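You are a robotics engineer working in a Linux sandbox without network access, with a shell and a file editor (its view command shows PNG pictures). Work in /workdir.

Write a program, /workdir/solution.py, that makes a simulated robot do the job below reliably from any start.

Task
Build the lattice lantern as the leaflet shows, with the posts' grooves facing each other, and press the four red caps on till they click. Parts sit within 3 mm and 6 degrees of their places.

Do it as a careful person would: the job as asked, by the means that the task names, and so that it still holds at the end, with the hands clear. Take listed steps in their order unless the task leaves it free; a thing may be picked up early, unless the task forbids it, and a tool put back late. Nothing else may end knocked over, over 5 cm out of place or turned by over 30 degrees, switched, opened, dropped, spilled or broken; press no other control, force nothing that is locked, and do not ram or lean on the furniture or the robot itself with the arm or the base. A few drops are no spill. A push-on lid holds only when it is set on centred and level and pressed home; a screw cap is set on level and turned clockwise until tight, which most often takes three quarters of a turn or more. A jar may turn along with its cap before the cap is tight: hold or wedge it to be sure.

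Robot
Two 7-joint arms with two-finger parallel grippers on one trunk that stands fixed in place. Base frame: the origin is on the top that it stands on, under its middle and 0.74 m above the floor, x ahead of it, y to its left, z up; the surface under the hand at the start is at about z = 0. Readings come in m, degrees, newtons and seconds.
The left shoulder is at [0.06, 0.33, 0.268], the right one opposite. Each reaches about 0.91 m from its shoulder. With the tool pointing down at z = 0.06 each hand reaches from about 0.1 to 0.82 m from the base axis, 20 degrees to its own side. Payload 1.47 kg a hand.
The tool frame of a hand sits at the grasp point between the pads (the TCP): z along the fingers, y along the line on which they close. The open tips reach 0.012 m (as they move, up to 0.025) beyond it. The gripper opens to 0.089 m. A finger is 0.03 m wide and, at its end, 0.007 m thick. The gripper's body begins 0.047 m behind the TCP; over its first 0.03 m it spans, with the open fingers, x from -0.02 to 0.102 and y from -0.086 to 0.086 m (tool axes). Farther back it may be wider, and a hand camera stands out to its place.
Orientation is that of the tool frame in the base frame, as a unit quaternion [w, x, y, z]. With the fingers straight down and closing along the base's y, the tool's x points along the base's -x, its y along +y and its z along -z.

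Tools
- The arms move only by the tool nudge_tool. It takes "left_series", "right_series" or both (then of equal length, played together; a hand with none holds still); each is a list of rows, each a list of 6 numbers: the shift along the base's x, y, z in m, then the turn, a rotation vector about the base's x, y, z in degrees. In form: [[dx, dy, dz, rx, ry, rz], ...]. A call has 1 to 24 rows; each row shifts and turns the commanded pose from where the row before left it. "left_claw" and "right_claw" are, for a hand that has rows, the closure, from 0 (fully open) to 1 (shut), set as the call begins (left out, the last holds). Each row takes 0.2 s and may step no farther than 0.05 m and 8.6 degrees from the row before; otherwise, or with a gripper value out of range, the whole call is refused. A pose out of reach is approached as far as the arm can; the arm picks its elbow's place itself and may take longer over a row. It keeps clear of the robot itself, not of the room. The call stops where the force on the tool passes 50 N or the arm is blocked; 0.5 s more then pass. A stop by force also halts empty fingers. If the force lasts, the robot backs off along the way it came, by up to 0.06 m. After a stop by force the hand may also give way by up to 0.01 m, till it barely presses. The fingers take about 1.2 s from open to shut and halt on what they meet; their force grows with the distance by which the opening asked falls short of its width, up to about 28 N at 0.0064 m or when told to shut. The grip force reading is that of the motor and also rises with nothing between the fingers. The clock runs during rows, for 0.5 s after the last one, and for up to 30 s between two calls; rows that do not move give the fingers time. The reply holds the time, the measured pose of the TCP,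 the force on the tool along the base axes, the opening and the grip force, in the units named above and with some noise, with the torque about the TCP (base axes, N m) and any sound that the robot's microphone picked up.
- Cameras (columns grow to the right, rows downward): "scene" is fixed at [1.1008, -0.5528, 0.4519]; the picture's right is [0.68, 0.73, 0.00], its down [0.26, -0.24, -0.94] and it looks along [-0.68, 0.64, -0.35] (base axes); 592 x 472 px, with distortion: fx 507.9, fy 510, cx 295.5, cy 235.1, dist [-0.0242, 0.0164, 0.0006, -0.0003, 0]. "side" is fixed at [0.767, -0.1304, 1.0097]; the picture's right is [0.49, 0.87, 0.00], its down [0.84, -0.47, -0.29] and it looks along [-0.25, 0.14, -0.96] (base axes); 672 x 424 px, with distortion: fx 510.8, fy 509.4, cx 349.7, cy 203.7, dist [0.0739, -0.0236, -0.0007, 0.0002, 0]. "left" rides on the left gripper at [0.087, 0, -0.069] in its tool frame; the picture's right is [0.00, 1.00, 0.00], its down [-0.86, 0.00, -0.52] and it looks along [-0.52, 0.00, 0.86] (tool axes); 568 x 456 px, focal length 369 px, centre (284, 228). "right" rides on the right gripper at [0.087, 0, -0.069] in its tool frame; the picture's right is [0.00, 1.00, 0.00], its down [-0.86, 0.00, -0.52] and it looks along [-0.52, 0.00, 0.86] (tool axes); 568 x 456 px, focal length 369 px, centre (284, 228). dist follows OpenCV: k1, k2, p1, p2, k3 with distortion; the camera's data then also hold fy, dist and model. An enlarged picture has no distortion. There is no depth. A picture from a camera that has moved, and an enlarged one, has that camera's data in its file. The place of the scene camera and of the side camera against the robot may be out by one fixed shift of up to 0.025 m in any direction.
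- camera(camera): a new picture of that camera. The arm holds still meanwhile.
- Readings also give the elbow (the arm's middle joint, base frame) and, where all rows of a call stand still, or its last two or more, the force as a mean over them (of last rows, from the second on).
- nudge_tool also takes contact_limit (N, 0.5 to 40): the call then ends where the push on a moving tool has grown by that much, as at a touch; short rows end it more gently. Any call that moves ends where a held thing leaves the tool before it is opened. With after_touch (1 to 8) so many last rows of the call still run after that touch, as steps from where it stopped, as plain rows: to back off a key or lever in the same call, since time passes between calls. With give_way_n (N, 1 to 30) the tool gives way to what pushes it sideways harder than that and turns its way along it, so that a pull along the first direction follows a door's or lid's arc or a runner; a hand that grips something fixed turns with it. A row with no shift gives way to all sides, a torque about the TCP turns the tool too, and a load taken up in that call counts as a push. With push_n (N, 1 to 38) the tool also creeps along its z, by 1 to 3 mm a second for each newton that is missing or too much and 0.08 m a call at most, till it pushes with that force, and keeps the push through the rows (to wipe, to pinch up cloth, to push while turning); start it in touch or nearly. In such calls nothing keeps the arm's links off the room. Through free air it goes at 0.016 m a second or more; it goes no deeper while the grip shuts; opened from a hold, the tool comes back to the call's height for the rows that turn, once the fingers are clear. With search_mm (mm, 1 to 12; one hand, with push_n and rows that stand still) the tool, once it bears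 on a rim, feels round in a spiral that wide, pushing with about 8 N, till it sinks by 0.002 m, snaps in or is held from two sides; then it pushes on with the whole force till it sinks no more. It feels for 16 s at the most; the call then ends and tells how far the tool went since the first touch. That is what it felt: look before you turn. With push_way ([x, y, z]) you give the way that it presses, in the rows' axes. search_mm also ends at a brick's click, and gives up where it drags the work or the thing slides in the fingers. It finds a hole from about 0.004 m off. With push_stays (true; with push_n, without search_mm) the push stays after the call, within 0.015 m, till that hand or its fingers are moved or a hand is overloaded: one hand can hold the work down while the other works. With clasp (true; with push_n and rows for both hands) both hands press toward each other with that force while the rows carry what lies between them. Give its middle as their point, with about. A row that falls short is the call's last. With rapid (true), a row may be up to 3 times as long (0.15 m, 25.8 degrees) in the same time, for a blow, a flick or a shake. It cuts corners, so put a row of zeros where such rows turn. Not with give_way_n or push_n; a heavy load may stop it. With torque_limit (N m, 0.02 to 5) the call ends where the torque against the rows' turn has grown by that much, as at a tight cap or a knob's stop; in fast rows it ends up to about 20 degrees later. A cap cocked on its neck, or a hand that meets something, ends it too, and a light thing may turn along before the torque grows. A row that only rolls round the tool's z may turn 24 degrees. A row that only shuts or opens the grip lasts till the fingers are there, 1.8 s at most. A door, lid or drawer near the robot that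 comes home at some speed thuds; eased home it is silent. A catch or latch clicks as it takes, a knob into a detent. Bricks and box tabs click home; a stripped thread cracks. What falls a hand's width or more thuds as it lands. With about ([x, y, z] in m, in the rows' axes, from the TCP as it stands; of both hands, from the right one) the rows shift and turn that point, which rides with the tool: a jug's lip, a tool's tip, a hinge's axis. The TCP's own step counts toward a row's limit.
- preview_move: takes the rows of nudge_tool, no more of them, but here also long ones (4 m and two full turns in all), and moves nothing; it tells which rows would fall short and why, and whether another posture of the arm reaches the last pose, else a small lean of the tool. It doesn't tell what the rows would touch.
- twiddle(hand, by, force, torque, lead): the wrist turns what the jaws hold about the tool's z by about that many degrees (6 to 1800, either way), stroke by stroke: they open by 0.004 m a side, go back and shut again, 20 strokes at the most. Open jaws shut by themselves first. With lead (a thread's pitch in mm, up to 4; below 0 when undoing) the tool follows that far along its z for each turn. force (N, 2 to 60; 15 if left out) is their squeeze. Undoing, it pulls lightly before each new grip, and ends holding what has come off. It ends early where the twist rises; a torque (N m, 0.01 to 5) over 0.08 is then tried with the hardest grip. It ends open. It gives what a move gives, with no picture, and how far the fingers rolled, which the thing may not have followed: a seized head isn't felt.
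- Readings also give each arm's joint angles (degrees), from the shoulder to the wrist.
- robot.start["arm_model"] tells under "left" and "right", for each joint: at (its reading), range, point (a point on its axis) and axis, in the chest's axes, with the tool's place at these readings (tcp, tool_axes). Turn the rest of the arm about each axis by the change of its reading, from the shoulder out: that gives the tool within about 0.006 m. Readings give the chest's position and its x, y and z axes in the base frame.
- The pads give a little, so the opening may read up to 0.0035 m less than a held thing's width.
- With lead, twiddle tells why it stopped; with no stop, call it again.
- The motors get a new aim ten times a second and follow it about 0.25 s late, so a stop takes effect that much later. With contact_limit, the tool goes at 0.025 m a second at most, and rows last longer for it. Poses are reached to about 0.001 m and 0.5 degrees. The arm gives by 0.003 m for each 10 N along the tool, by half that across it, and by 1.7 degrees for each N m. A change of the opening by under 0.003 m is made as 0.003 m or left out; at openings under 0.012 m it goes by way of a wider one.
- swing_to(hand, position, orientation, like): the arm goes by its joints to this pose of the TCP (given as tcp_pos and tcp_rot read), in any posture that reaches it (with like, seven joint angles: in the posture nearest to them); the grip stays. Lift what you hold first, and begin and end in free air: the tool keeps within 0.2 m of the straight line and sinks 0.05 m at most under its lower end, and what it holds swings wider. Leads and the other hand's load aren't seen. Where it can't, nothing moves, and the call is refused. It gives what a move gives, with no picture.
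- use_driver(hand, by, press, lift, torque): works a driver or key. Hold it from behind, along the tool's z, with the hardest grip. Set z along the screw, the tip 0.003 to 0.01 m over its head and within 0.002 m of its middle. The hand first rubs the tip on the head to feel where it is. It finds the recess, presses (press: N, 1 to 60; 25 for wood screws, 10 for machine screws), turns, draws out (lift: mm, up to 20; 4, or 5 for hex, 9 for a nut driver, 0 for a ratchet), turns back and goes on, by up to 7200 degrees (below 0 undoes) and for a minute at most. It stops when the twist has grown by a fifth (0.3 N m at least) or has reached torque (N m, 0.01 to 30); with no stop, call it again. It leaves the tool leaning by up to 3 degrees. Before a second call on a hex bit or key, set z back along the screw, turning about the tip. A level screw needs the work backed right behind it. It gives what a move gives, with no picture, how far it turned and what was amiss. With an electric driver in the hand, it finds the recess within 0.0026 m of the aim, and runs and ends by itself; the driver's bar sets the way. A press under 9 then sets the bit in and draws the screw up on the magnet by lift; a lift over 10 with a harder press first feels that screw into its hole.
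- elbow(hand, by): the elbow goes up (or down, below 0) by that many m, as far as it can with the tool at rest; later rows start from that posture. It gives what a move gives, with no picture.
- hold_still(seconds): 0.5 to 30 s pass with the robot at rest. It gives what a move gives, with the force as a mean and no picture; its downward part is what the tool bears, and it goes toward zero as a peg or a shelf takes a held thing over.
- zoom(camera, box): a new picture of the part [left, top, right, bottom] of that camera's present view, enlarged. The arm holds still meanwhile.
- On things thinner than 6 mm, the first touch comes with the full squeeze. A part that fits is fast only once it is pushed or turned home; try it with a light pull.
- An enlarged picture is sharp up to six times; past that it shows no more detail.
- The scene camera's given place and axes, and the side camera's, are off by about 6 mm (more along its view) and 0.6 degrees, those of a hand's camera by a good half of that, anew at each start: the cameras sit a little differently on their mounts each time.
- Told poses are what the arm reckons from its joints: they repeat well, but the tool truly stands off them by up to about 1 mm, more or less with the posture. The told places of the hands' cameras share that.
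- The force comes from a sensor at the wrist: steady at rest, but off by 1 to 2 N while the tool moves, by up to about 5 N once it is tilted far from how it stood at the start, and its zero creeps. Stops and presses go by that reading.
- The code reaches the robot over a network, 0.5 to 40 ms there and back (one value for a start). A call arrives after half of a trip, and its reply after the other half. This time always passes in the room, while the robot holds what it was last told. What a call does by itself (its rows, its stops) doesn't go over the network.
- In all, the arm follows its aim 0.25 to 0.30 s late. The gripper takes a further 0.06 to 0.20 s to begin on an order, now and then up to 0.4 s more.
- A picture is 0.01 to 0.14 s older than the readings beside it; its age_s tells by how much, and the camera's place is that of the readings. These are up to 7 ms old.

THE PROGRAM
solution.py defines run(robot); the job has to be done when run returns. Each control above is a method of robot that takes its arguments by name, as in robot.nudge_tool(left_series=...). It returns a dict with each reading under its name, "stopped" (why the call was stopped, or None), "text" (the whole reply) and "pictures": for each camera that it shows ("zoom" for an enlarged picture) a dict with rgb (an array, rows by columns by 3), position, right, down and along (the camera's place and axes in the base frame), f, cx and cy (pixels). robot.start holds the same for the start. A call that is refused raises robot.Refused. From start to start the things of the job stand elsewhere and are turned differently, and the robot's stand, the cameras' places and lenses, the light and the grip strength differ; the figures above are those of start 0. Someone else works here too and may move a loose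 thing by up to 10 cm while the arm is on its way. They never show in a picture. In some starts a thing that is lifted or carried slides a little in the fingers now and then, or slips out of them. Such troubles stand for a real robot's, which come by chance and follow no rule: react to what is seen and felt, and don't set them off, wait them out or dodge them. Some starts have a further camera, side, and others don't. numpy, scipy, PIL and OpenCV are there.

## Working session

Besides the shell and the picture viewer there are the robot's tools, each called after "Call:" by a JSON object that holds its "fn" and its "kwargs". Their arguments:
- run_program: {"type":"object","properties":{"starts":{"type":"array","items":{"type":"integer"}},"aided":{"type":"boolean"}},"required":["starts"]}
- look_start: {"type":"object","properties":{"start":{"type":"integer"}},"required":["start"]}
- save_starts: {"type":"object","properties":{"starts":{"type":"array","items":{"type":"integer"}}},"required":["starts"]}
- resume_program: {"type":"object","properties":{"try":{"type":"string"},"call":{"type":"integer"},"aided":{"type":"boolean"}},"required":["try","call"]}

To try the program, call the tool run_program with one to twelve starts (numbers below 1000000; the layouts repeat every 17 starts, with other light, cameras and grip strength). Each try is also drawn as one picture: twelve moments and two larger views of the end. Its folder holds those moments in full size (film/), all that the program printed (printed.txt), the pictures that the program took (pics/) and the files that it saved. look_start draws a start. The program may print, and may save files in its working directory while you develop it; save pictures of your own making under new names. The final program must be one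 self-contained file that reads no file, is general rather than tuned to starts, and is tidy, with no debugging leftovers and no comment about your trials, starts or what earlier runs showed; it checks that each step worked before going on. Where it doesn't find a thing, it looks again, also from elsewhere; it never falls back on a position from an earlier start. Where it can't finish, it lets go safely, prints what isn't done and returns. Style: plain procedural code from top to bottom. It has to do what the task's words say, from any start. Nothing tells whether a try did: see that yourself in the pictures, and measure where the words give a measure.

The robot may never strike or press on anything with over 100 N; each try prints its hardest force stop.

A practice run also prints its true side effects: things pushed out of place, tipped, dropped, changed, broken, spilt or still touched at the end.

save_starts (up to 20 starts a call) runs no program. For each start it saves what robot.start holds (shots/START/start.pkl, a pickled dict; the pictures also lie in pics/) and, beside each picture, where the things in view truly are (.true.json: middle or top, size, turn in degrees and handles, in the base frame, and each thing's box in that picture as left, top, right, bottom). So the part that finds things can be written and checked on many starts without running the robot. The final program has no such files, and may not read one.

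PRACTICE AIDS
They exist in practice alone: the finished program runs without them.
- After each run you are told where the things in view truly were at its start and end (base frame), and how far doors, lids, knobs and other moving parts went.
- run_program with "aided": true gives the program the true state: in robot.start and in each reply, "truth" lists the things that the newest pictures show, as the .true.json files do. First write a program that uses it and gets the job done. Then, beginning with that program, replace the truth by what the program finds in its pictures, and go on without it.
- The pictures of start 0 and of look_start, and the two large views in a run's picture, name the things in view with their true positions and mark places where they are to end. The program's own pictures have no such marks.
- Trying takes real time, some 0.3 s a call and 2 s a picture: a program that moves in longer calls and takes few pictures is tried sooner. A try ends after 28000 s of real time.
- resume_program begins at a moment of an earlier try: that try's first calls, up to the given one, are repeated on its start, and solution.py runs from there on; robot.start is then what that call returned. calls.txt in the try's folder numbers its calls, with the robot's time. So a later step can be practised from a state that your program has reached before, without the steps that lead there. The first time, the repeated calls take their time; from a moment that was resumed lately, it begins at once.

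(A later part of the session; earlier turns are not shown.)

View /workdir/v/b.png

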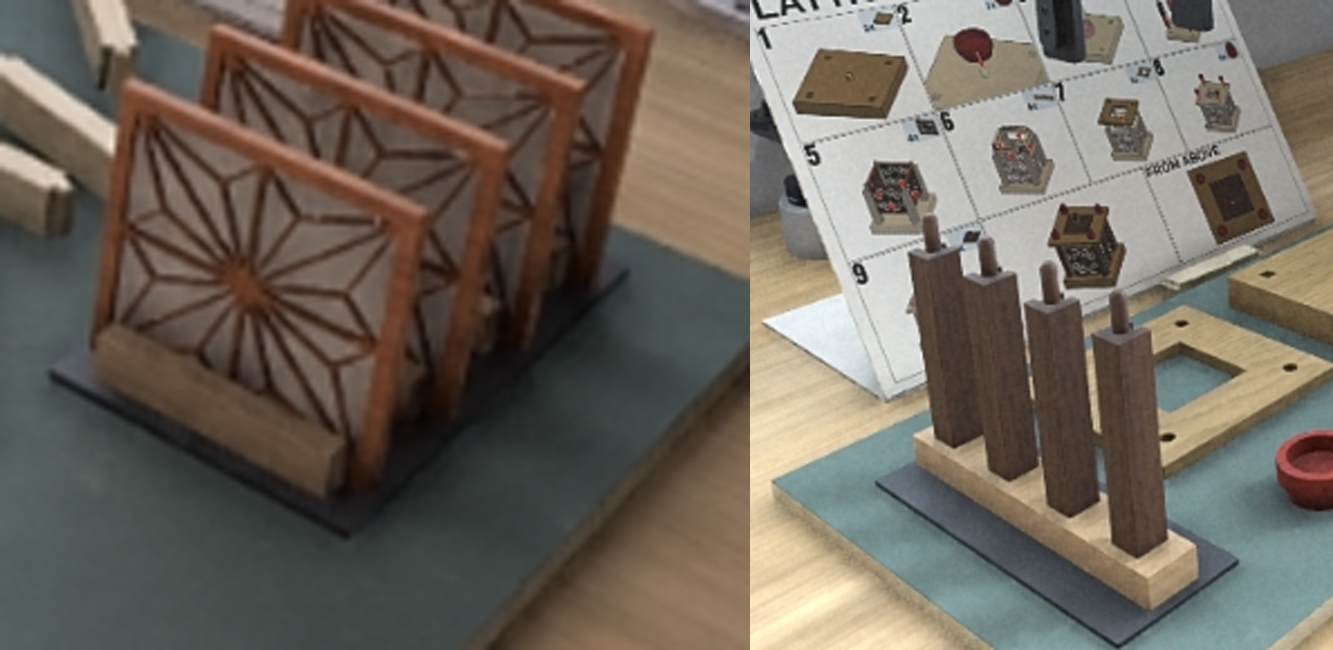

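Call:
{"fn": "run_program", "kwargs": {"starts": [0,4,7,8,10,12,13,15], "aided": true}}

```text
start 0: the program ran to its end; ended at 82 s after 66 calls; force stops 0; side effects: none; picture: runs/011_start0/film.png
truly, at the start (base frame, m): oak lantern base middle [0.425, 0.02, 0.029], turned 90.0 degrees; red candle cup middle [0.608, -0.182, 0.024], turned 73.0 degrees; battery candle middle [0.624, 0.195, 0.037], turned 99.0 degrees; grooved walnut post middle [0.546, -0.305, 0.096], turned 90.0 degrees; lattice panel middle [0.492, 0.325, 0.064], turned 90.0 degrees; maple rail middle [0.271, 0.29, 0.017], turned -146.0 degrees; grooved walnut post middle [0.492, -0.305, 0.096], turned 90.0 degrees; lattice panel middle [0.444, 0.325, 0.064], turned 90.0 degrees; maple rail middle [0.411, 0.187, 0.022], turned 81.0 degrees; grooved walnut post middle [0.438, -0.305, 0.096], turned 90.0 degrees; lattice panel middle [0.396, 0.325, 0.064], turned 90.0 degrees; maple rail middle [0.555, -0.106, 0.022], turned 178.0 degrees; grooved walnut post middle [0.384, -0.305, 0.096], turned 90.0 degrees; lattice panel middle [0.348, 0.325, 0.064], turned 90.0 degrees; maple rail middle [0.538, 0.191, 0.022], turned 92.0 degrees; oak top frame middle [0.41, -0.163, 0.017], turned 90.0 degrees
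truly, at the end (base frame, m): oak lantern base middle [0.425, 0.02, 0.029], turned 90.0 degrees; red candle cup middle [0.608, -0.182, 0.024], turned 73.0 degrees; battery candle middle [0.624, 0.195, 0.037], turned 99.0 degrees; grooved walnut post middle [0.546, -0.305, 0.096], turned 90.0 degrees; lattice panel middle [0.492, 0.325, 0.064], turned 90.0 degrees; maple rail middle [0.271, 0.29, 0.017], turned -146.0 degrees; grooved walnut post middle [0.492, -0.305, 0.096], turned 90.0 degrees; lattice panel middle [0.444, 0.325, 0.064], turned 90.0 degrees; maple rail middle [0.411, 0.187, 0.022], turned 81.0 degrees; grooved walnut post middle [0.438, -0.305, 0.096], turned 90.0 degrees; lattice panel middle [0.396, 0.325, 0.064], turned 90.0 degrees; maple rail middle [0.555, -0.106, 0.022], turned 178.0 degrees; grooved walnut post middle [0.384, -0.305, 0.096], turned 90.0 degrees; lattice panel middle [0.348, 0.325, 0.064], turned 90.0 degrees; maple rail middle [0.538, 0.191, 0.022], turned 92.0 degrees; oak top frame middle [0.41, -0.163, 0.017], turned 90.0 degrees
05 -0.51)
[29 33s]    found panel 1.59 0
[29 33s]    found panel 1.53 0
[29 33s]    found panel 1.36 0
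[29 33s] stock panel 3 of 4 (495.3 320.4 13.7|-0.12 0.43 89.82) (447.3 321.1 9.8|-0.21 0.21 89.81) (397.2 322.7 9.1|1.21 0.63 89.50)
[29 33s] stock leaflet 0 of 1
[47 60s] calibrated right 6 6 0.6066 (3.4 2.3 1.6|0.16 -0.17 0.10) part (409.8 -162.8 12.4|0.04 0.08 0.06)
[66 82s] calibrated left 6 6 0.2874 (-1.4 3.8 -3.9|-0.26 -0.19 -0.40) part (424.8 19.9 11.8|0.02 0.04 0.06)
[66 82s]    found frame 1.79 0
[66 82s]    found frame 1.43 0
[66 82s]    found frame 0.94 0
[66 82s] stock frame 1 of 1 (409.8 -162.5 12.5|0.12 -0.26 90.03)
[66 82s]    found base 1.82 0
[66 82s]    found base 1.1 0
[66 82s] stock base 1 of 1 (425.1 20.3 13.0|-0.11 0.01 -0.02)
[66 82s]    found post 1.75 0
[66 82s]    found post 1.7 0
[66 82s]    found post 1.65 0
[66 82s]    found post 1.63 0
[66 82s]    found post 0.97 0
[66 82s] stock post 4 of 4 (545.8 -304.5 37.5|0.04 -0.09 0.46) (492.5 -304.8 36.5|0.05 -0.40 -0.54) (438.3 -304.8 36.7|0.06 -0.23 -0.47) (384.4 -304.8 36.9|0.16 -0.27 -1.07)
[66 82s]    found panel 1.79 0
[66 82s]    found panel 1.6 0
[66 82s]    found panel 1.45 0
[66 82s] stock panel 3 of 4 (491.5 325.5 15.5|0.57 -0.25 89.92) (442.8 325.7 15.9|0.95 -0.01 89.98) (392.9 325.4 16.7|1.66 1.29 90.06)
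[66 82s] stock leaflet 0 of 1
[66 82s]    found roof 1.84 0
[66 82s]    found roof 0.9 0
[66 82s]    found roof 0.88 0
[66 82s] stock roof 1 of 1 (609.6 -17.5 13.6|0.46 0.22 57.47)
[66 82s]    found cup 1.84 0
[66 82s] stock cup 1 of 1 (608.0 -181.7 12.9|-0.93 -0.11 -0.38)
[66 82s]    found rail 1.88 0
[66 82s]    found rail 1.82 0
[66 82s]    found rail 1.75 0
[66 82s]    found rail 1.43 0
[66 82s]    found rail 1.25 0
[66 82s]    found rail 1.01 0.05
[66 82s]    found rail 0.82 0.05
[66 82s] stock rail 4 of 4 (538.9 191.3 12.4|-2.31 -2.93 92.15) (410.9 187.1 13.2|1.01 1.01 81.02) (555.0 -105.6 13.2|-0.08 0.74 178.21) (259.4 279.7 5.6|-2.17 -8.67 34.27)
[66 82s]    found candle 1.68 0
[66 82s]    found candle 1.17 0.1
[66 82s]    found candle 1.08 0
[66 82s]    found candle 0.97 0
[66 82s] stock candle 1 of 1 (624.1 195.0 11.9|-0.22 -1.03 1.36)
[66 82s]    found cap 1.77 0
[66 82s]    found cap 1.75 0
[66 82s]    found cap 1.46 0
[66 82s]    found cap 1.28 0
[66 82s] stock cap 4 of 4 (463.5 421.8 22.1|58.67 78.23 -56.33) (600.5 123.8 23.4|104.36 43.88 -100.07) (567.5 376.4 21.3|-104.93 34.59 112.04) (626.0 395.5 21.7|68.29 68.07 -69.73)
real 121 cpu 28 calls 66 sim 82.3

start 4: the program ran to its end; ended at 78 s after 66 calls; force stops 0; side effects: none; picture: runs/011_start4/film.png
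truly, at the start (base frame, m): oak lantern base middle [0.422, 0.015, 0.029], turned 90.0 degrees; red candle cup middle [0.598, -0.202, 0.024], turned -113.0 degrees; battery candle middle [0.61, -0.28, 0.037], turned 30.0 degrees; grooved walnut post middle [0.543, -0.31, 0.096], turned 90.0 degrees; lattice panel middle [0.49, 0.32, 0.064], turned 90.0 degrees; maple rail middle [0.337, 0.213, 0.022], turned 53.0 degrees; grooved walnut post middle [0.489, -0.31, 0.096], turned 90.0 degrees; lattice panel middle [0.442, 0.32, 0.064], turned 90.0 degrees; maple rail middle [0.394, 0.18, 0.022], turned 90.0 degrees; grooved walnut post middle [0.435, -0.31, 0.096], turned 90.0 degrees; lattice panel middle [0.394, 0.32, 0.064], turned 90.0 degrees; maple rail middle [0.442, 0.18, 0.022], turned 90.0 degrees; grooved walnut post middle [0.381, -0.31, 0.096], turned 90.0 degrees; lattice panel middle [0.346, 0.32, 0.064], turned 90.0 degrees; maple rail middle [0.641, 0.219, 0.007], turned -89.0 degrees; oak top frame middle [0.407, -0.168, 0.017], turned 90.0 degrees
truly, at the end (base frame, m): oak lantern base middle [0.422, 0.015, 0.029], turned 90.0 degrees; red candle cup middle [0.598, -0.202, 0.024], turned -113.0 degrees; battery candle middle [0.61, -0.28, 0.037], turned 30.0 degrees; grooved walnut post middle [0.543, -0.31, 0.096], turned 90.0 degrees; lattice panel middle [0.49, 0.32, 0.064], turned 90.0 degrees; maple rail middle [0.337, 0.213, 0.022], turned 53.0 degrees; grooved walnut post middle [0.489, -0.31, 0.096], turned 90.0 degrees; lattice panel middle [0.442, 0.32, 0.064], turned 90.0 degrees; maple rail middle [0.394, 0.18, 0.022], turned 90.0 degrees; grooved walnut post middle [0.435, -0.31, 0.096], turned 90.0 degrees; lattice panel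 middle [0.394, 0.32, 0.064], turned 90.0 degrees; maple rail middle [0.442, 0.18, 0.022], turned 90.0 degrees; grooved walnut post middle [0.381, -0.31, 0.096], turned 90.0 degrees; lattice panel middle [0.346, 0.32, 0.064], turned 90.0 degrees; maple rail middle [0.641, 0.219, 0.007], turned -89.0 degrees; oak top frame middle [0.407, -0.168, 0.017], turned 90.0 degrees
l 1.61 0
[29 31s]    found panel 1.35 0
[29 31s] stock panel 3 of 4 (491.3 323.0 9.0|0.75 -1.12 89.66) (440.6 327.6 10.3|1.15 -0.04 89.87) (389.6 325.5 8.3|2.14 0.22 89.41)
[29 31s] stock leaflet 0 of 1
[47 56s] calibrated right 6 6 0.3916 (2.1 3.9 7.8|0.16 0.19 -0.05) part (407.3 -167.3 12.5|-0.10 0.06 90.07)
[66 78s] calibrated left 6 6 0.5045 (1.2 0.5 1.7|-0.07 0.37 -0.00) part (422.2 15.4 11.9|0.01 -0.00 -0.23)
[66 78s]    found frame 1.82 0
[66 78s]    found frame 1.3 0
[66 78s]    found frame 0.99 0
[66 78s] stock frame 1 of 1 (407.3 -167.2 11.9|0.19 -0.29 90.06)
[66 78s]    found base 1.89 0
[66 78s]    found base 1.07 0
[66 78s] stock base 1 of 1 (422.0 15.9 12.5|0.19 -0.21 -0.06)
[66 78s]    found post 1.74 0
[66 78s]    found post 1.72 0
[66 78s]    found post 1.62 0
[66 78s]    found post 1.6 0
[66 78s]    found post 0.83 0
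[66 78s] stock post 4 of 4 (543.6 -309.5 37.1|-0.07 -0.22 0.66) (489.8 -309.8 36.0|-0.09 -0.20 -2.04) (436.0 -309.8 36.1|-0.03 -0.46 -0.95) (381.9 -309.8 36.2|0.01 -0.34 -1.09)
[66 78s]    found panel 1.8 0
[66 78s]    found panel 1.63 0
[66 78s]    found panel 1.45 0
[66 78s] stock panel 3 of 4 (489.9 320.7 14.1|0.13 -0.37 89.64) (440.1 320.6 15.4|0.76 0.58 90.01) (390.8 323.7 16.3|2.83 -0.10 89.29)
[66 78s]    found leaflet 0.86 0
[66 78s] stock leaflet 1 of 1 (-163.1 85.5 2.2|-0.37 0.69 -175.54)
[66 78s]    found roof 1.83 0
[66 78s]    found roof 1.02 0
[66 78s] stock roof 1 of 1 (615.2 -51.3 12.7|0.17 0.50 12.99)
[66 78s]    found cup 1.8 0
[66 78s] stock cup 1 of 1 (598.9 -201.6 12.0|-1.00 -0.33 -1.29)
[66 78s]    found rail 1.85 0
[66 78s]    found rail 1.85 0
[66 78s]    found rail 1.74 0
[66 78s]    found rail 1.74 0
[66 78s]    found rail 1.23 0
[66 78s]    found rail 0.98 0
[66 78s]    found rail 0.93 0
[66 78s] stock rail 4 of 4 (336.6 214.2 12.7|2.60 -0.09 52.55) (393.6 180.7 11.9|-0.20 -0.45 89.90) (441.6 180.4 11.8|-0.48 -0.56 89.90) (640.2 219.0 -1.6|6.18 6.84 90.19)
[66 78s]    found candle 1.75 0
[66 78s]    found candle 1.12 0
[66 78s]    found candle 0.98 0
[66 78s]    found candle 0.94 0
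[66 78s]    found candle 0.84 0.1
[66 78s] stock candle 1 of 1 (611.4 -279.9 11.4|-1.12 -2.17 -0.31)
[66 78s]    found cap 1.48 0
[66 78s]    found cap 1.44 0
[66 78s]    found cap 1.4 0
[66 78s]    found cap 1.36 0
[66 78s] stock cap 4 of 4 (555.5 141.8 18.7|-66.01 56.73 87.59) (522.2 322.6 22.8|-1.87 90.65 2.01) (584.9 350.5 23.7|-76.99 61.14 79.98) (546.6 68.6 23.4|-91.05 51.38 93.21)
real 123 cpu 28 calls 66 sim 78.0

start 7: the program ran to its end; ended at 83 s after 66 calls; force stops 0; side effects: lantern leaflet is still touched; picture: runs/011_start7/film.png
truly, at the start (base frame, m): oak lantern base middle [0.425, -0.08, 0.029], turned 90.0 degrees; red candle cup middle [0.586, -0.262, 0.024], turned 163.0 degrees; battery candle middle [0.555, -0.164, 0.037], turned 150.0 degrees; grooved walnut post middle [0.546, -0.405, 0.096], turned 90.0 degrees; lattice panel middle [0.492, 0.225, 0.064], turned 90.0 degrees; maple rail middle [0.273, 0.049, 0.007], turned -83.0 degrees; grooved walnut post middle [0.492, -0.405, 0.096], turned 90.0 degrees; lattice panel middle [0.444, 0.225, 0.064], turned 90.0 degrees; maple rail middle [0.374, 0.101, 0.022], turned -173.0 degrees; grooved walnut post middle [0.438, -0.405, 0.096], turned 90.0 degrees; lattice panel middle [0.396, 0.225, 0.064], turned 90.0 degrees; maple rail middle [0.608, 0.06, 0.022], turned 107.0 degrees; grooved walnut post middle [0.384, -0.405, 0.096], turned 90.0 degrees; lattice panel middle [0.348, 0.225, 0.064], turned 90.0 degrees; maple rail middle [0.492, 0.085, 0.022], turned 90.0 degrees; oak top frame middle [0.41, -0.263, 0.017], turned 90.0 degrees
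truly, at the end (base frame, m): oak lantern base middle [0.425, -0.08, 0.029], turned 90.0 degrees; red candle cup middle [0.586, -0.262, 0.024], turned 163.0 degrees; battery candle middle [0.555, -0.164, 0.037], turned 150.0 degrees; grooved walnut post middle [0.546, -0.405, 0.096], turned 90.0 degrees; lattice panel middle [0.492, 0.225, 0.064], turned 90.0 degrees; maple rail middle [0.278, 0.049, 0.007], turned -84.0 degrees; grooved walnut post middle [0.492, -0.405, 0.096], turned 90.0 degrees; lattice panel middle [0.444, 0.225, 0.064], turned 90.0 degrees; maple rail middle [0.374, 0.101, 0.022], turned -173.0 degrees; grooved walnut post middle [0.438, -0.405, 0.096], turned 90.0 degrees; lattice panel middle [0.396, 0.225, 0.064], turned 90.0 degrees; maple rail middle [0.608, 0.06, 0.022], turned 107.0 degrees; grooved walnut post middle [0.384, -0.405, 0.096], turned 90.0 degrees; lattice panel middle [0.348, 0.225, 0.064], turned 90.0 degrees; maple rail middle [0.492, 0.085, 0.022], turned 90.0 degrees; oak top frame middle [0.41, -0.263, 0.017], turned 90.0 degrees
 -0.27) (437.7 -405.0 31.4|0.00 0.43 -0.17) (493.7 -404.8 31.3|0.14 0.55 -1.97)
[29 35s]    found panel 1.6 0
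[29 35s]    found panel 1.44 0
[29 35s]    found panel 1.23 0
[29 35s] stock panel 3 of 4 (491.1 224.7 13.7|0.93 0.33 90.02) (440.9 225.3 12.7|1.85 0.53 89.87) (390.1 228.4 13.0|3.09 1.03 89.46)
[29 35s] stock leaflet 0 of 1
[47 60s] calibrated right 6 6 0.5233 (0.5 3.6 -2.3|0.22 -0.04 -0.01) part (409.5 -262.9 12.1|0.14 0.01 90.15)
[66 83s] calibrated left 6 6 0.5625 (-1.4 0.0 2.8|0.08 0.01 -0.04) part (424.9 -80.3 12.2|0.00 0.07 0.04)
[66 83s]    found frame 1.83 0
[66 83s]    found frame 1.39 0
[66 83s]    found frame 0.86 0
[66 83s] stock frame 1 of 1 (409.2 -262.9 11.6|0.61 -0.32 89.94)
[66 83s]    found base 1.84 0
[66 83s]    found base 1.05 0
[66 83s] stock base 1 of 1 (424.4 -80.1 12.1|-0.12 0.36 -0.14)
[66 83s]    found post 1.73 0
[66 83s]    found post 1.64 0
[66 83s]    found post 1.6 0
[66 83s]    found post 1.55 0
[66 83s]    found post 0.87 0
[66 83s] stock post 4 of 4 (546.1 -405.1 31.5|0.08 0.01 1.13) (492.0 -405.1 35.1|0.22 0.03 -1.06) (437.8 -405.2 35.8|0.10 -0.03 -1.13) (383.7 -405.3 35.6|0.11 -0.23 -0.18)
[66 83s]    found panel 1.79 0
[66 83s]    found panel 1.65 0
[66 83s]    found panel 1.41 0
[66 83s] stock panel 3 of 4 (491.4 225.2 16.7|0.49 0.17 89.96) (442.5 226.2 16.8|1.42 0.15 89.87) (392.3 228.3 17.4|3.57 0.29 89.27)
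[66 83s] stock leaflet 0 of 1
[66 83s]    found roof 1.84 0
[66 83s]    found roof 0.97 0
[66 83s] stock roof 1 of 1 (620.9 -45.2 11.8|-0.20 -0.01 7.10)
[66 83s]    found cup 1.74 0
[66 83s] stock cup 1 of 1 (585.5 -262.2 12.2|-0.60 -0.61 -0.74)
[66 83s]    found rail 1.79 0
[66 83s]    found rail 1.73 0
[66 83s]    found rail 1.6 0
[66 83s]    found rail 1.58 0.05
[66 83s]    found rail 1.28 0
[66 83s]    found rail 0.88 0.05
[66 83s]    found rail 0.81 0.05
[66 83s] stock rail 4 of 4 (373.3 101.9 12.5|3.12 0.52 7.17) (490.4 86.3 14.7|5.86 2.56 89.60) (608.7 60.2 9.0|-0.13 -2.15 106.98) (267.8 48.0 7.1|67.81 74.93 72.95)
[66 83s]    found candle 1.7 0
[66 83s]    found candle 1.13 0
[66 83s]    found candle 0.96 0
[66 83s] stock candle 1 of 1 (554.0 -163.3 11.3|1.93 -0.12 -0.15)
[66 83s]    found cap 1.8 0
[66 83s]    found cap 1.38 0
[66 83s]    found cap 1.27 0
[66 83s]    found cap 1.22 0
[66 83s] stock cap 4 of 4 (572.0 253.9 21.3|-102.51 42.24 99.55) (616.7 -184.0 19.6|-91.34 36.16 107.65) (531.5 108.7 27.0|89.04 70.05 -72.07) (632.2 265.9 21.2|89.91 54.02 -90.05)
real 151 cpu 25 calls 66 sim 83.2

start 8: the program ran to its end; ended at 84 s after 66 calls; force stops 0; side effects: none; picture: runs/011_start8/film.png
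truly, at the start (base frame, m): oak lantern base middle [0.425, 0.02, 0.029], turned 90.0 degrees; red candle cup middle [0.628, -0.203, 0.024], turned -127.0 degrees; battery candle middle [0.674, -0.118, 0.019], turned 91.0 degrees; grooved walnut post middle [0.546, -0.305, 0.096], turned 90.0 degrees; lattice panel middle [0.492, 0.325, 0.064], turned 90.0 degrees; maple rail middle [0.327, 0.13, 0.022], turned 166.0 degrees; grooved walnut post middle [0.492, -0.305, 0.096], turned 90.0 degrees; lattice panel middle [0.444, 0.325, 0.064], turned 90.0 degrees; maple rail middle [0.396, 0.185, 0.022], turned 90.0 degrees; grooved walnut post middle [0.438, -0.305, 0.096], turned 90.0 degrees; lattice panel middle [0.396, 0.325, 0.064], turned 90.0 degrees; maple rail middle [0.444, 0.185, 0.022], turned 90.0 degrees; grooved walnut post middle [0.384, -0.305, 0.096], turned 90.0 degrees; lattice panel middle [0.348, 0.325, 0.064], turned 90.0 degrees; maple rail middle [0.638, 0.166, 0.02], turned 122.0 degrees; oak top frame middle [0.41, -0.163, 0.017], turned 90.0 degrees
truly, at the end (base frame, m): oak lantern base middle [0.425, 0.02, 0.029], turned 90.0 degrees; red candle cup middle [0.628, -0.203, 0.024], turned -127.0 degrees; battery candle middle [0.674, -0.118, 0.019], turned 91.0 degrees; grooved walnut post middle [0.546, -0.305, 0.096], turned 90.0 degrees; lattice panel middle [0.492, 0.325, 0.064], turned 90.0 degrees; maple rail middle [0.327, 0.13, 0.022], turned 166.0 degrees; grooved walnut post middle [0.492, -0.305, 0.096], turned 90.0 degrees; lattice panel middle [0.444, 0.325, 0.064], turned 90.0 degrees; maple rail middle [0.396, 0.185, 0.022], turned 90.0 degrees; grooved walnut post middle [0.438, -0.305, 0.096], turned 90.0 degrees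; lattice panel middle [0.396, 0.325, 0.064], turned 90.0 degrees; maple rail middle [0.444, 0.185, 0.022], turned 90.0 degrees; grooved walnut post middle [0.384, -0.305, 0.096], turned 90.0 degrees; lattice panel middle [0.348, 0.325, 0.064], turned 90.0 degrees; maple rail middle [0.638, 0.166, 0.02], turned 122.0 degrees; oak top frame middle [0.41, -0.163, 0.017], turned 90.0 degrees

[29 36s]    found panel 1.47 0
[29 36s]    found panel 1.42 0
[29 36s]    found panel 1.3 0
[29 36s] stock panel 3 of 4 (494.8 315.8 4.1|-0.88 -0.27 90.50) (443.9 322.4 24.3|1.46 1.35 90.20) (395.0 324.2 6.4|1.79 -0.14 90.57)
[29 36s]    found leaflet 0.86 0
[29 36s] stock leaflet 1 of 1 (41.2 188.1 1.4|-0.37 0.27 -25.32)
[47 62s] calibrated right 6 6 0.4385 (-0.7 0.7 2.8|0.72 0.15 -0.33) part (409.5 -163.2 12.4|0.04 0.13 90.11)
[66 84s] calibrated left 6 6 0.5516 (-0.7 0.6 -4.9|-0.40 -0.13 0.37) part (424.5 19.8 12.0|-0.06 0.07 -0.14)
[66 84s]    found frame 1.8 0
[66 84s]    found frame 1.46 0
[66 84s]    found frame 0.93 0
[66 84s] stock frame 1 of 1 (409.4 -163.3 12.9|-0.21 -0.24 90.13)
[66 84s]    found base 1.85 0
[66 84s]    found base 1.05 0
[66 84s] stock base 1 of 1 (424.4 19.6 12.6|-0.30 -0.04 -0.02)
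[66 84s]    found post 1.75 0
[66 84s]    found post 1.74 0
[66 84s]    found post 1.66 0
[66 84s]    found post 1.62 0
[66 84s]    found post 0.85 0
[66 84s] stock post 4 of 4 (545.8 -305.0 37.2|-0.03 -0.09 0.19) (492.3 -305.2 37.0|-0.06 -0.23 -1.02) (438.3 -305.2 37.5|-0.03 -0.17 -0.97) (384.6 -305.3 37.6|0.03 -0.32 -0.99)
[66 84s]    found panel 1.8 0
[66 84s]    found panel 1.71 0
[66 84s]    found panel 1.51 0
[66 84s] stock panel 3 of 4 (491.9 325.2 13.6|0.18 -0.43 89.86) (442.2 324.9 14.8|0.63 0.74 89.95) (392.3 328.7 14.9|3.11 -0.30 89.21)
[66 84s] stock leaflet 0 of 1
[66 84s]    found roof 1.88 0
[66 84s]    found roof 1.02 0
[66 84s] stock roof 1 of 1 (562.4 9.5 13.3|-0.89 0.14 88.18)
[66 84s]    found cup 1.82 0
[66 84s] stock cup 1 of 1 (627.4 -203.3 13.0|-0.69 0.42 -0.09)
[66 84s]    found rail 1.84 0
[66 84s]    found rail 1.78 0
[66 84s]    found rail 1.76 0
[66 84s]    found rail 1.61 0
[66 84s]    found rail 0.93 0
[66 84s]    found rail 0.91 0
[66 84s]    found rail 0.85 0
[66 84s] stock rail 4 of 4 (395.3 184.7 11.6|0.63 0.18 89.84) (633.7 165.4 11.3|21.80 10.78 121.81) (443.4 184.6 11.2|0.47 -0.17 89.81) (326.2 129.6 12.1|-0.03 0.98 165.65)
[66 84s]    found candle 1.16 0
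[66 84s]    found candle 1.11 0.1
[66 84s]    found candle 0.83 0
[66 84s] stock candle 1 of 1 (668.3 -119.7 -3.4|-4.26 -5.75 -0.10)
[66 84s]    found cap 1.73 0
[66 84s]    found cap 1.39 0
[66 84s]    found cap 1.39 0
[66 84s]    found cap 1.36 0
[66 84s] stock cap 4 of 4 (570.0 363.2 23.0|-114.99 29.70 106.35) (605.8 280.9 19.0|-69.66 65.14 71.43) (623.4 235.2 16.5|-98.51 23.92 120.24) (527.4 165.2 23.6|46.56 79.74 -47.53)
real 132 cpu 29 calls 66 sim 84.3

start 10: the program ran to its end; ended at 85 s after 66 calls; force stops 0; side effects: none; picture: runs/011_start10/film.png
truly, at the start (base frame, m): oak lantern base middle [0.425, 0.02, 0.029], turned 90.0 degrees; red candle cup middle [0.639, -0.349, 0.02], turned 26.0 degrees; battery candle middle [0.551, -0.089, 0.037], turned 88.0 degrees; grooved walnut post middle [0.546, -0.305, 0.096], turned 90.0 degrees; lattice panel middle [0.492, 0.325, 0.064], turned 90.0 degrees; maple rail middle [0.311, 0.208, 0.022], turned -62.0 degrees; grooved walnut post middle [0.492, -0.305, 0.096], turned 90.0 degrees; lattice panel middle [0.444, 0.325, 0.064], turned 90.0 degrees; maple rail middle [0.402, 0.153, 0.022], turned 18.0 degrees; grooved walnut post middle [0.438, -0.305, 0.096], turned 90.0 degrees; lattice panel middle [0.396, 0.325, 0.064], turned 90.0 degrees; maple rail middle [0.574, 0.199, 0.022], turned -134.0 degrees; grooved walnut post middle [0.384, -0.305, 0.096], turned 90.0 degrees; lattice panel middle [0.348, 0.325, 0.064], turned 90.0 degrees; maple rail middle [0.492, 0.185, 0.022], turned 90.0 degrees; oak top frame middle [0.41, -0.163, 0.017], turned 90.0 degrees
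truly, at the end (base frame, m): oak lantern base middle [0.425, 0.02, 0.029], turned 90.0 degrees; red candle cup middle [0.639, -0.349, 0.02], turned 26.0 degrees; battery candle middle [0.551, -0.089, 0.037], turned 88.0 degrees; grooved walnut post middle [0.546, -0.305, 0.096], turned 90.0 degrees; lattice panel middle [0.492, 0.325, 0.064], turned 90.0 degrees; maple rail middle [0.311, 0.208, 0.022], turned -62.0 degrees; grooved walnut post middle [0.492, -0.305, 0.096], turned 90.0 degrees; lattice panel middle [0.444, 0.325, 0.064], turned 90.0 degrees; maple rail middle [0.402, 0.153, 0.022], turned 18.0 degrees; grooved walnut post middle [0.438, -0.305, 0.096], turned 90.0 degrees; lattice panel middle [0.396, 0.325, 0.064], turned 90.0 degrees; maple rail middle [0.574, 0.199, 0.022], turned -134.0 degrees; grooved walnut post middle [0.384, -0.305, 0.096], turned 90.0 degrees; lattice panel middle [0.348, 0.325, 0.064], turned 90.0 degrees; maple rail middle [0.492, 0.185, 0.022], turned 90.0 degrees; oak top frame middle [0.41, -0.163, 0.017], turned 90.0 degrees
2)
[29 35s]    found panel 1.57 0
[29 35s]    found panel 1.43 0
[29 35s]    found panel 1.19 0
[29 35s]    found panel 0.81 0.3
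[29 35s] stock panel 4 of 4 (499.8 329.7 7.7|1.10 -1.29 89.33) (448.9 329.5 5.4|1.00 0.13 89.67) (397.3 326.9 3.1|1.80 0.87 89.29) (405.0 371.0 16.2|92.70 2.84 -3.38)
[29 35s]    found leaflet 0.82 0
[29 35s] stock leaflet 1 of 1 (3.5 -142.9 -0.4|1.16 1.31 -113.90)
[47 63s] calibrated right 6 6 0.7387 (-2.4 2.8 -1.4|-0.19 0.29 -0.23) part (409.8 -163.5 10.9|-0.17 0.06 89.85)
[66 85s] calibrated left 6 6 0.6587 (-0.7 4.7 0.5|-0.52 0.26 -0.29) part (424.9 19.8 11.9|0.00 -0.07 -0.07)
[66 85s]    found frame 1.74 0
[66 85s]    found frame 1.33 0
[66 85s]    found frame 0.9 0
[66 85s] stock frame 1 of 1 (410.5 -163.4 11.7|-0.36 -0.08 89.97)
[66 85s]    found base 1.82 0
[66 85s]    found base 1.15 0
[66 85s]    found base 0.91 0
[66 85s] stock base 1 of 1 (425.6 19.6 11.6|0.15 -0.08 0.00)
[66 85s]    found post 1.76 0
[66 85s]    found post 1.69 0
[66 85s]    found post 1.67 0
[66 85s]    found post 1.62 0
[66 85s] stock post 4 of 4 (546.2 -305.6 35.8|0.05 -0.16 0.33) (492.1 -305.5 35.7|-0.05 -0.18 -0.54) (384.3 -305.1 36.2|0.00 -0.23 -0.75) (438.2 -305.2 36.3|0.09 -0.31 -0.50)
[66 85s]    found panel 1.76 0
[66 85s]    found panel 1.56 0
[66 85s]    found panel 1.41 0
[66 85s] stock panel 3 of 4 (491.9 325.6 16.2|0.71 -0.28 89.84) (442.3 328.1 16.8|2.60 -0.57 89.62) (392.5 323.2 16.4|0.73 2.82 90.43)
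[66 85s] stock leaflet 0 of 1
[66 85s]    found roof 1.87 0
[66 85s]    found roof 0.95 0
[66 85s] stock roof 1 of 1 (561.9 19.6 11.9|0.29 -0.12 0.46)
[66 85s]    found cup 1.57 0
[66 85s] stock cup 1 of 1 (646.0 -351.7 6.8|-7.24 -13.99 -0.49)
[66 85s]    found rail 1.81 0
[66 85s]    found rail 1.76 0
[66 85s]    found rail 1.76 0
[66 85s]    found rail 1.72 0
[66 85s]    found rail 1.22 0
[66 85s]    found rail 0.86 0.05
[66 85s] stock rail 4 of 4 (574.7 198.5 10.9|-0.03 -0.13 45.63) (402.3 153.9 10.4|4.01 0.39 17.32) (492.3 184.5 10.9|0.43 0.52 90.13) (312.4 207.9 14.6|0.62 2.12 118.35)
[66 85s]    found candle 1.77 0
[66 85s]    found candle 1.12 0
[66 85s] stock candle 1 of 1 (552.0 -89.2 10.4|0.54 -0.59 -0.20)
[66 85s]    found cap 1.75 0
[66 85s]    found cap 1.48 0
[66 85s]    found cap 1.46 0.1
[66 85s]    found cap 1.39 0
[66 85s] stock cap 4 of 4 (571.7 297.7 23.9|28.04 90.68 -26.57) (571.6 366.4 23.5|3.28 91.78 -2.91) (587.7 -163.0 13.5|-1.99 2.31 -0.19) (613.9 -40.8 21.9|37.99 84.45 -37.05)
real 133 cpu 30 calls 66 sim 85.0

start 12: the program ran to its end; ended at 60 s after 47 calls; force stops 0; side effects: none; picture: runs/011_start12/film.png
truly, at the start (base frame, m): oak lantern base middle [0.475, 0.17, 0.029], turned 90.0 degrees; red candle cup middle [0.615, -0.04, 0.024], turned 90.0 degrees; battery candle middle [0.604, 0.086, 0.037], turned -56.0 degrees; grooved walnut post middle [0.596, -0.155, 0.096], turned 90.0 degrees; lattice panel middle [0.542, 0.475, 0.064], turned 90.0 degrees; maple rail middle [0.398, 0.335, 0.022], turned 90.0 degrees; grooved walnut post middle [0.542, -0.155, 0.096], turned 90.0 degrees; lattice panel middle [0.494, 0.475, 0.064], turned 90.0 degrees; maple rail middle [0.33, 0.143, 0.007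], turned -92.0 degrees; grooved walnut post middle [0.488, -0.155, 0.096], turned 90.0 degrees; lattice panel middle [0.446, 0.475, 0.064], turned 90.0 degrees; maple rail middle [0.472, 0.346, 0.022], turned 120.0 degrees; grooved walnut post middle [0.434, -0.155, 0.096], turned 90.0 degrees; lattice panel middle [0.398, 0.475, 0.064], turned 90.0 degrees; maple rail middle [0.57, 0.321, 0.022], turned -171.0 degrees; oak top frame middle [0.46, -0.013, 0.017], turned 90.0 degrees
truly, at the end (base frame, m): oak lantern base middle [0.475, 0.17, 0.029], turned 90.0 degrees; red candle cup middle [0.615, -0.04, 0.024], turned 90.0 degrees; battery candle middle [0.604, 0.086, 0.037], turned -56.0 degrees; grooved walnut post middle [0.596, -0.155, 0.096], turned 90.0 degrees; lattice panel middle [0.542, 0.475, 0.064], turned 90.0 degrees; maple rail middle [0.398, 0.335, 0.022], turned 90.0 degrees; grooved walnut post middle [0.542, -0.155, 0.096], turned 90.0 degrees; lattice panel middle [0.494, 0.475, 0.064], turned 90.0 degrees; maple rail middle [0.33, 0.143, 0.007], turned -92.0 degrees; grooved walnut post middle [0.488, -0.155, 0.096], turned 90.0 degrees; lattice panel middle [0.446, 0.475, 0.064], turned 90.0 degrees; maple rail middle [0.472, 0.346, 0.022], turned 120.0 degrees; grooved walnut post middle [0.434, -0.155, 0.096], turned 90.0 degrees; lattice panel middle [0.398, 0.475, 0.064], turned 90.0 degrees; maple rail middle [0.57, 0.321, 0.022], turned -171.0 degrees; oak top frame middle [0.46, -0.013, 0.017], turned 90.0 degrees
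NEAR LEAFLET -0.02 [-33.7 -33.   30.3 109.8  16.3  99.2 -10.4]
[40 53s] NEAR LEAFLET -0.02 [-33.7 -33.   30.3 109.8  16.3  99.2 -10.4]
[42 57s] NEAR LEAFLET -0.02 [-33.7 -33.   30.3 109.8  16.3  99.2 -10.4]
[43 58s] NEAR LEAFLET -0.02 [-33.7 -33.   30.3 109.8  16.3  99.2 -10.4]
[45 60s] NEAR LEAFLET -0.02 [-33.7 -33.   30.3 109.8  16.3  99.1 -10.4]
[46 60s] NEAR LEAFLET -0.02 [-33.7 -32.9  30.3 109.8  16.3  99.1 -10.4]
[47 60s] calibrated right 6 6 0.5283 (-2.1 2.3 -2.4|0.27 -0.15 -0.26) part (459.7 -12.6 12.2|0.01 0.03 90.08)
[47 60s]    found frame 1.83 0
[47 60s]    found frame 1.45 0
[47 60s] stock frame 1 of 1 (459.8 -11.7 10.0|0.17 0.04 90.00)
[47 60s]    found base 1.73 0
[47 60s]    found base 1.12 0
[47 60s] stock base 1 of 1 (475.7 171.8 11.1|0.67 0.34 -0.15)
[47 60s]    found post 1.66 0
[47 60s]    found post 1.62 0
[47 60s]    found post 1.56 0
[47 60s]    found post 1.56 0
[47 60s]    found post 0.86 0
[47 60s]    found post 0.81 0
[47 60s] stock post 4 of 4 (596.4 -154.5 34.9|0.02 0.41 -1.08) (542.4 -154.5 35.0|0.01 0.37 -0.13) (433.7 -154.6 35.4|0.09 0.07 -1.00) (487.8 -154.7 34.2|0.07 0.40 0.16)
[47 60s]    found panel 1.78 0
[47 60s]    found panel 1.62 0
[47 60s]    found panel 1.14 0
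[47 60s] stock panel 3 of 4 (542.6 477.4 14.4|0.95 -0.48 90.17) (491.8 479.9 12.1|2.02 0.38 90.03) (442.0 467.5 12.3|3.01 0.52 89.48)
[47 60s]    found leaflet 0.84 0
[47 60s] stock leaflet 1 of 1 (101.9 -129.9 1.0|0.70 -0.61 -90.89)
[47 60s]    found roof 1.87 0
[47 60s]    found roof 1.07 0
[47 60s] stock roof 1 of 1 (625.3 171.4 11.7|0.51 2.14 89.09)
[47 60s]    found cup 1.78 0
[47 60s] stock cup 1 of 1 (615.5 -38.8 10.1|0.42 -0.64 0.05)
[47 60s]    found rail 1.82 0
[47 60s]    found rail 1.82 0
[47 60s]    found rail 1.79 0
[47 60s]    found rail 1.56 0
[47 60s]    found rail 1.09 0
[47 60s]    found rail 0.84 0.05
[47 60s] stock rail 4 of 4 (398.9 336.7 12.7|1.10 0.47 90.06) (570.9 323.0 12.4|1.29 -0.30 9.06) (473.2 347.8 12.3|0.43 -1.28 119.92) (328.5 144.6 2.5|1.64 -1.65 87.06)
[47 60s]    found candle 1.72 0
[47 60s]    found candle 1.08 0
[47 60s]    found candle 0.91 0.1
[47 60s] stock candle 1 of 1 (603.5 88.3 9.6|1.84 1.06 0.79)
[47 60s]    found cap 1.69 0
[47 60s]    found cap 1.49 0
[47 60s]    found cap 1.46 0.1
[47 60s]    found cap 1.36 0.1
[47 60s] stock cap 4 of 4 (583.2 509.9 24.7|-7.40 93.72 5.37) (631.9 295.3 21.7|-0.57 87.97 0.07) (617.9 254.9 14.3|4.67 6.08 0.05) (700.9 452.8 0.9|-4.10 3.99 0.13)
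real 102 cpu 27 calls 47 sim 60.4

start 13: the program ran to its end; ended at 60 s after 47 calls; force stops 0; side effects: none; picture: runs/011_start13/film.png
truly, at the start (base frame, m): oak lantern base middle [0.456, 0.067, 0.029], turned 45.0 degrees; red candle cup middle [0.443, -0.214, 0.024], turned 142.0 degrees; battery candle middle [0.509, -0.134, 0.037], turned -78.0 degrees; grooved walnut post middle [0.312, -0.248, 0.096], turned 45.0 degrees; lattice panel middle [0.719, 0.235, 0.064], turned 45.0 degrees; maple rail middle [0.549, 0.404, 0.01], turned 88.0 degrees; grooved walnut post middle [0.274, -0.21, 0.096], turned 45.0 degrees; lattice panel middle [0.685, 0.269, 0.064], turned 45.0 degrees; maple rail middle [0.552, 0.204, 0.022], turned 45.0 degrees; grooved walnut post middle [0.235, -0.172, 0.096], turned 45.0 degrees; lattice panel middle [0.651, 0.303, 0.064], turned 45.0 degrees; maple rail middle [0.586, 0.17, 0.022], turned 45.0 degrees; grooved walnut post middle [0.197, -0.134, 0.096], turned 45.0 degrees; lattice panel middle [0.617, 0.337, 0.064], turned 45.0 degrees; maple rail middle [0.615, 0.11, 0.022], turned 84.0 degrees; oak top frame middle [0.316, -0.052, 0.017], turned 45.0 degrees
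truly, at the end (base frame, m): oak lantern base middle [0.456, 0.067, 0.029], turned 45.0 degrees; red candle cup middle [0.443, -0.214, 0.024], turned 142.0 degrees; battery candle middle [0.509, -0.134, 0.037], turned -78.0 degrees; grooved walnut post middle [0.312, -0.248, 0.096], turned 45.0 degrees; lattice panel middle [0.719, 0.235, 0.064], turned 45.0 degrees; maple rail middle [0.549, 0.404, 0.01], turned 88.0 degrees; grooved walnut post middle [0.274, -0.21, 0.096], turned 45.0 degrees; lattice panel middle [0.685, 0.269, 0.064], turned 45.0 degrees; maple rail middle [0.552, 0.204, 0.022], turned 45.0 degrees; grooved walnut post middle [0.235, -0.172, 0.096], turned 45.0 degrees; lattice panel middle [0.651, 0.303, 0.064], turned 45.0 degrees; maple rail middle [0.586, 0.17, 0.022], turned 45.0 degrees; grooved walnut post middle [0.197, -0.134, 0.096], turned 45.0 degrees; lattice panel middle [0.617, 0.337, 0.064], turned 45.0 degrees; maple rail middle [0.615, 0.11, 0.022], turned 84.0 degrees; oak top frame middle [0.316, -0.052, 0.017], turned 45.0 degrees
) (193.9 -138.9 29.6|-0.37 0.07 -44.82) (273.4 -217.3 30.3|-0.48 -0.24 -46.54) (232.2 -177.0 28.9|-0.40 0.27 -44.35)
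[29 33s]    found panel 1.45 0
[29 33s]    found panel 1.42 0
[29 33s] stock panel 2 of 4 (716.3 231.3 7.0|-0.26 2.15 45.50) (683.8 269.3 19.7|2.09 -0.18 44.95)
[29 33s]    found leaflet 0.82 0
[29 33s] stock leaflet 1 of 1 (-3.4 328.4 1.1|0.15 -0.15 175.00)
[47 60s] calibrated right 6 6 0.6454 (-2.8 3.2 -4.4|-0.07 -0.26 0.36) part (315.2 -51.6 11.2|-0.03 -0.07 45.00)
[47 60s]    found frame 1.7 0
[47 60s]    found frame 1.39 0
[47 60s]    found frame 0.82 0
[47 60s] stock frame 1 of 1 (315.3 -52.1 10.8|-0.84 1.60 45.13)
[47 60s]    found base 1.83 0
[47 60s]    found base 1.11 0
[47 60s]    found base 0.81 0
[47 60s] stock base 1 of 1 (455.7 67.1 9.2|-0.32 0.06 -44.91)
[47 60s]    found post 1.71 0
[47 60s]    found post 1.71 0
[47 60s]    found post 1.6 0
[47 60s]    found post 1.59 0
[47 60s] stock post 4 of 4 (310.9 -248.6 36.4|-0.30 -0.10 -44.43) (272.4 -210.5 35.3|-0.33 0.13 -45.91) (234.2 -172.2 35.6|-0.29 0.16 -44.99) (196.3 -133.9 36.5|-0.25 0.11 -44.93)
[47 60s]    found panel 1.51 0
[47 60s]    found panel 1.35 0
[47 60s] stock panel 2 of 4 (718.0 232.6 0.8|0.48 -0.93 44.86) (684.4 268.1 1.8|0.16 -0.17 45.00)
[47 60s]    found leaflet 0.85 0
[47 60s] stock leaflet 1 of 1 (-2.1 351.6 1.1|-0.42 0.88 176.68)
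[47 60s]    found roof 1.52 0
[47 60s]    found roof 0.84 0
[47 60s] stock roof 1 of 1 (604.7 -42.4 10.4|-0.44 0.24 -28.54)
[47 60s]    found cup 1.79 0
[47 60s] stock cup 1 of 1 (442.5 -214.7 11.5|-1.18 -0.99 -45.30)
[47 60s]    found rail 1.7 0
[47 60s]    found rail 1.6 0
[47 60s]    found rail 1.36 0
[47 60s]    found rail 1.31 0
[47 60s]    found rail 1.06 0
[47 60s]    found rail 0.89 0.05
[47 60s]    found rail 0.86 0
[47 60s]    found rail 0.84 0
[47 60s] stock rail 4 of 4 (615.6 107.3 5.7|-0.48 0.90 84.28) (585.7 170.6 8.4|10.92 2.60 45.06) (548.9 406.3 -9.2|0.30 -1.53 87.68) (554.9 202.3 16.2|1.03 -2.84 44.24)
[47 60s]    found candle 1.58 0
[47 60s]    found candle 1.07 0
[47 60s]    found candle 0.99 0
[47 60s]    found candle 0.87 0
[47 60s] stock candle 1 of 1 (509.9 -135.0 9.6|0.15 -1.67 -44.96)
[47 60s]    found cap 1.51 0
[47 60s]    found cap 1.47 0
[47 60s]    found cap 1.35 0
[47 60s]    found cap 1.29 0
[47 60s] stock cap 4 of 4 (823.4 159.6 18.6|-78.34 59.56 81.29) (763.1 209.2 16.8|-9.37 81.55 11.38) (692.3 48.0 18.6|31.78 76.42 -37.81) (699.2 115.9 18.3|-65.63 61.14 72.80)
real 82 cpu 24 calls 47 sim 59.5

start 15: the program ran to its end; ended at 80 s after 66 calls; force stops 0; side effects: none; picture: runs/011_start15/film.png
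truly, at the start (base frame, m): oak lantern base middle [0.475, 0.17, 0.029], turned 90.0 degrees; red candle cup middle [0.679, -0.089, 0.024], turned 34.0 degrees; battery candle middle [0.605, 0.299, 0.037], turned 138.0 degrees; grooved walnut post middle [0.596, -0.155, 0.096], turned 90.0 degrees; lattice panel middle [0.542, 0.475, 0.064], turned 90.0 degrees; maple rail middle [0.398, 0.335, 0.022], turned 90.0 degrees; grooved walnut post middle [0.542, -0.155, 0.096], turned 90.0 degrees; lattice panel middle [0.494, 0.475, 0.064], turned 90.0 degrees; maple rail middle [0.446, 0.335, 0.022], turned 90.0 degrees; grooved walnut post middle [0.488, -0.155, 0.096], turned 90.0 degrees; lattice panel middle [0.446, 0.475, 0.064], turned 90.0 degrees; maple rail middle [0.494, 0.335, 0.022], turned 90.0 degrees; grooved walnut post middle [0.434, -0.155, 0.096], turned 90.0 degrees; lattice panel middle [0.398, 0.475, 0.064], turned 90.0 degrees; maple rail middle [0.542, 0.335, 0.022], turned 90.0 degrees; oak top frame middle [0.46, -0.013, 0.017], turned 90.0 degrees
truly, at the end (base frame, m): oak lantern base middle [0.475, 0.17, 0.029], turned 90.0 degrees; red candle cup middle [0.679, -0.089, 0.024], turned 34.0 degrees; battery candle middle [0.605, 0.299, 0.037], turned 138.0 degrees; grooved walnut post middle [0.596, -0.155, 0.096], turned 90.0 degrees; lattice panel middle [0.542, 0.475, 0.064], turned 90.0 degrees; maple rail middle [0.398, 0.335, 0.022], turned 90.0 degrees; grooved walnut post middle [0.542, -0.155, 0.096], turned 90.0 degrees; lattice panel middle [0.494, 0.475, 0.064], turned 90.0 degrees; maple rail middle [0.446, 0.335, 0.022], turned 90.0 degrees; grooved walnut post middle [0.488, -0.155, 0.096], turned 90.0 degrees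; lattice panel middle [0.446, 0.475, 0.064], turned 90.0 degrees; maple rail middle [0.494, 0.335, 0.022], turned 90.0 degrees; grooved walnut post middle [0.434, -0.155, 0.096], turned 90.0 degrees; lattice panel middle [0.398, 0.475, 0.064], turned 90.0 degrees; maple rail middle [0.542, 0.335, 0.022], turned 90.0 degrees; oak top frame middle [0.46, -0.013, 0.017], turned 90.0 degrees
9.2 -157.0 26.5|-1.41 0.09 -0.67) (424.4 -157.0 31.4|0.32 -0.22 -1.51)
[29 33s]    found panel 1.43 0
[29 33s]    found panel 1.39 0
[29 33s]    found panel 1.12 0
[29 33s] stock panel 3 of 4 (540.4 475.6 8.3|-2.06 1.15 89.97) (488.9 480.6 18.3|2.54 0.78 89.71) (440.9 480.6 11.1|1.71 0.55 89.81)
[29 33s] stock leaflet 0 of 1
[47 58s] calibrated right 6 6 0.5043 (-2.2 2.8 7.0|0.02 0.02 0.02) part (460.3 -13.2 12.2|0.05 0.01 90.06)
[66 80s] calibrated left 6 6 1.1059 (3.9 -1.4 -4.5|-0.00 0.09 -0.04) part (474.8 169.9 11.7|0.03 0.03 -0.05)
[66 80s]    found frame 1.8 0
[66 80s]    found frame 1.42 0
[66 80s]    found frame 0.86 0
[66 80s] stock frame 1 of 1 (459.8 -12.8 11.4|0.17 -0.11 89.97)
[66 80s]    found base 1.78 0
[66 80s]    found base 0.83 0
[66 80s] stock base 1 of 1 (474.9 170.2 11.6|-0.37 0.17 -0.02)
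[66 80s]    found post 1.75 0
[66 80s]    found post 1.65 0
[66 80s]    found post 1.62 0
[66 80s]    found post 1.58 0
[66 80s] stock post 4 of 4 (596.0 -155.1 36.2|-0.05 -0.06 0.49) (541.6 -155.2 35.7|0.03 0.12 -0.57) (487.5 -155.3 35.1|0.06 -0.05 -0.88) (433.3 -155.3 34.9|0.14 -0.19 -0.64)
[66 80s]    found panel 1.69 0
[66 80s]    found panel 1.39 0
[66 80s]    found panel 1.26 0
[66 80s] stock panel 3 of 4 (542.3 475.0 15.6|-0.06 -0.28 89.79) (443.3 476.8 17.6|2.46 0.84 89.65) (492.4 462.8 15.4|-0.32 1.77 90.54)
[66 80s]    found leaflet 0.91 0
[66 80s] stock leaflet 1 of 1 (-97.7 28.3 0.6|0.49 -0.14 -175.11)
[66 80s]    found roof 1.85 0
[66 80s]    found roof 0.9 0
[66 80s] stock roof 1 of 1 (625.0 169.7 11.7|-1.38 -0.24 -0.10)
[66 80s]    found cup 1.83 0
[66 80s] stock cup 1 of 1 (679.3 -89.2 11.9|-0.36 -0.34 -0.45)
[66 80s]    found rail 1.85 0
[66 80s]    found rail 1.84 0
[66 80s]    found rail 1.83 0
[66 80s]    found rail 1.79 0
[66 80s]    found rail 1.18 0
[66 80s]    found rail 1.0 0
[66 80s] stock rail 4 of 4 (446.1 335.3 11.3|-0.07 -0.48 89.89) (397.8 335.4 11.6|1.03 0.17 89.72) (541.4 335.2 11.1|1.46 1.36 89.91) (494.0 335.2 11.1|0.03 -0.49 89.95)
[66 80s]    found candle 1.79 0
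[66 80s]    found candle 1.18 0.1
[66 80s]    found candle 1.05 0
[66 80s] stock candle 1 of 1 (605.3 298.9 10.2|-0.20 -0.29 0.63)
[66 80s]    found cap 1.82 0
[66 80s]    found cap 1.68 0
[66 80s]    found cap 1.41 0
[66 80s]    found cap 1.36 0
[66 80s] stock cap 4 of 4 (596.8 551.9 21.9|92.89 52.49 -90.31) (681.6 485.9 20.7|78.40 58.13 -90.95) (680.4 283.5 21.2|-127.52 1.10 125.10) (655.6 250.1 21.4|20.17 86.43 -23.05)
real 119 cpu 28 calls 66 sim 79.5
```

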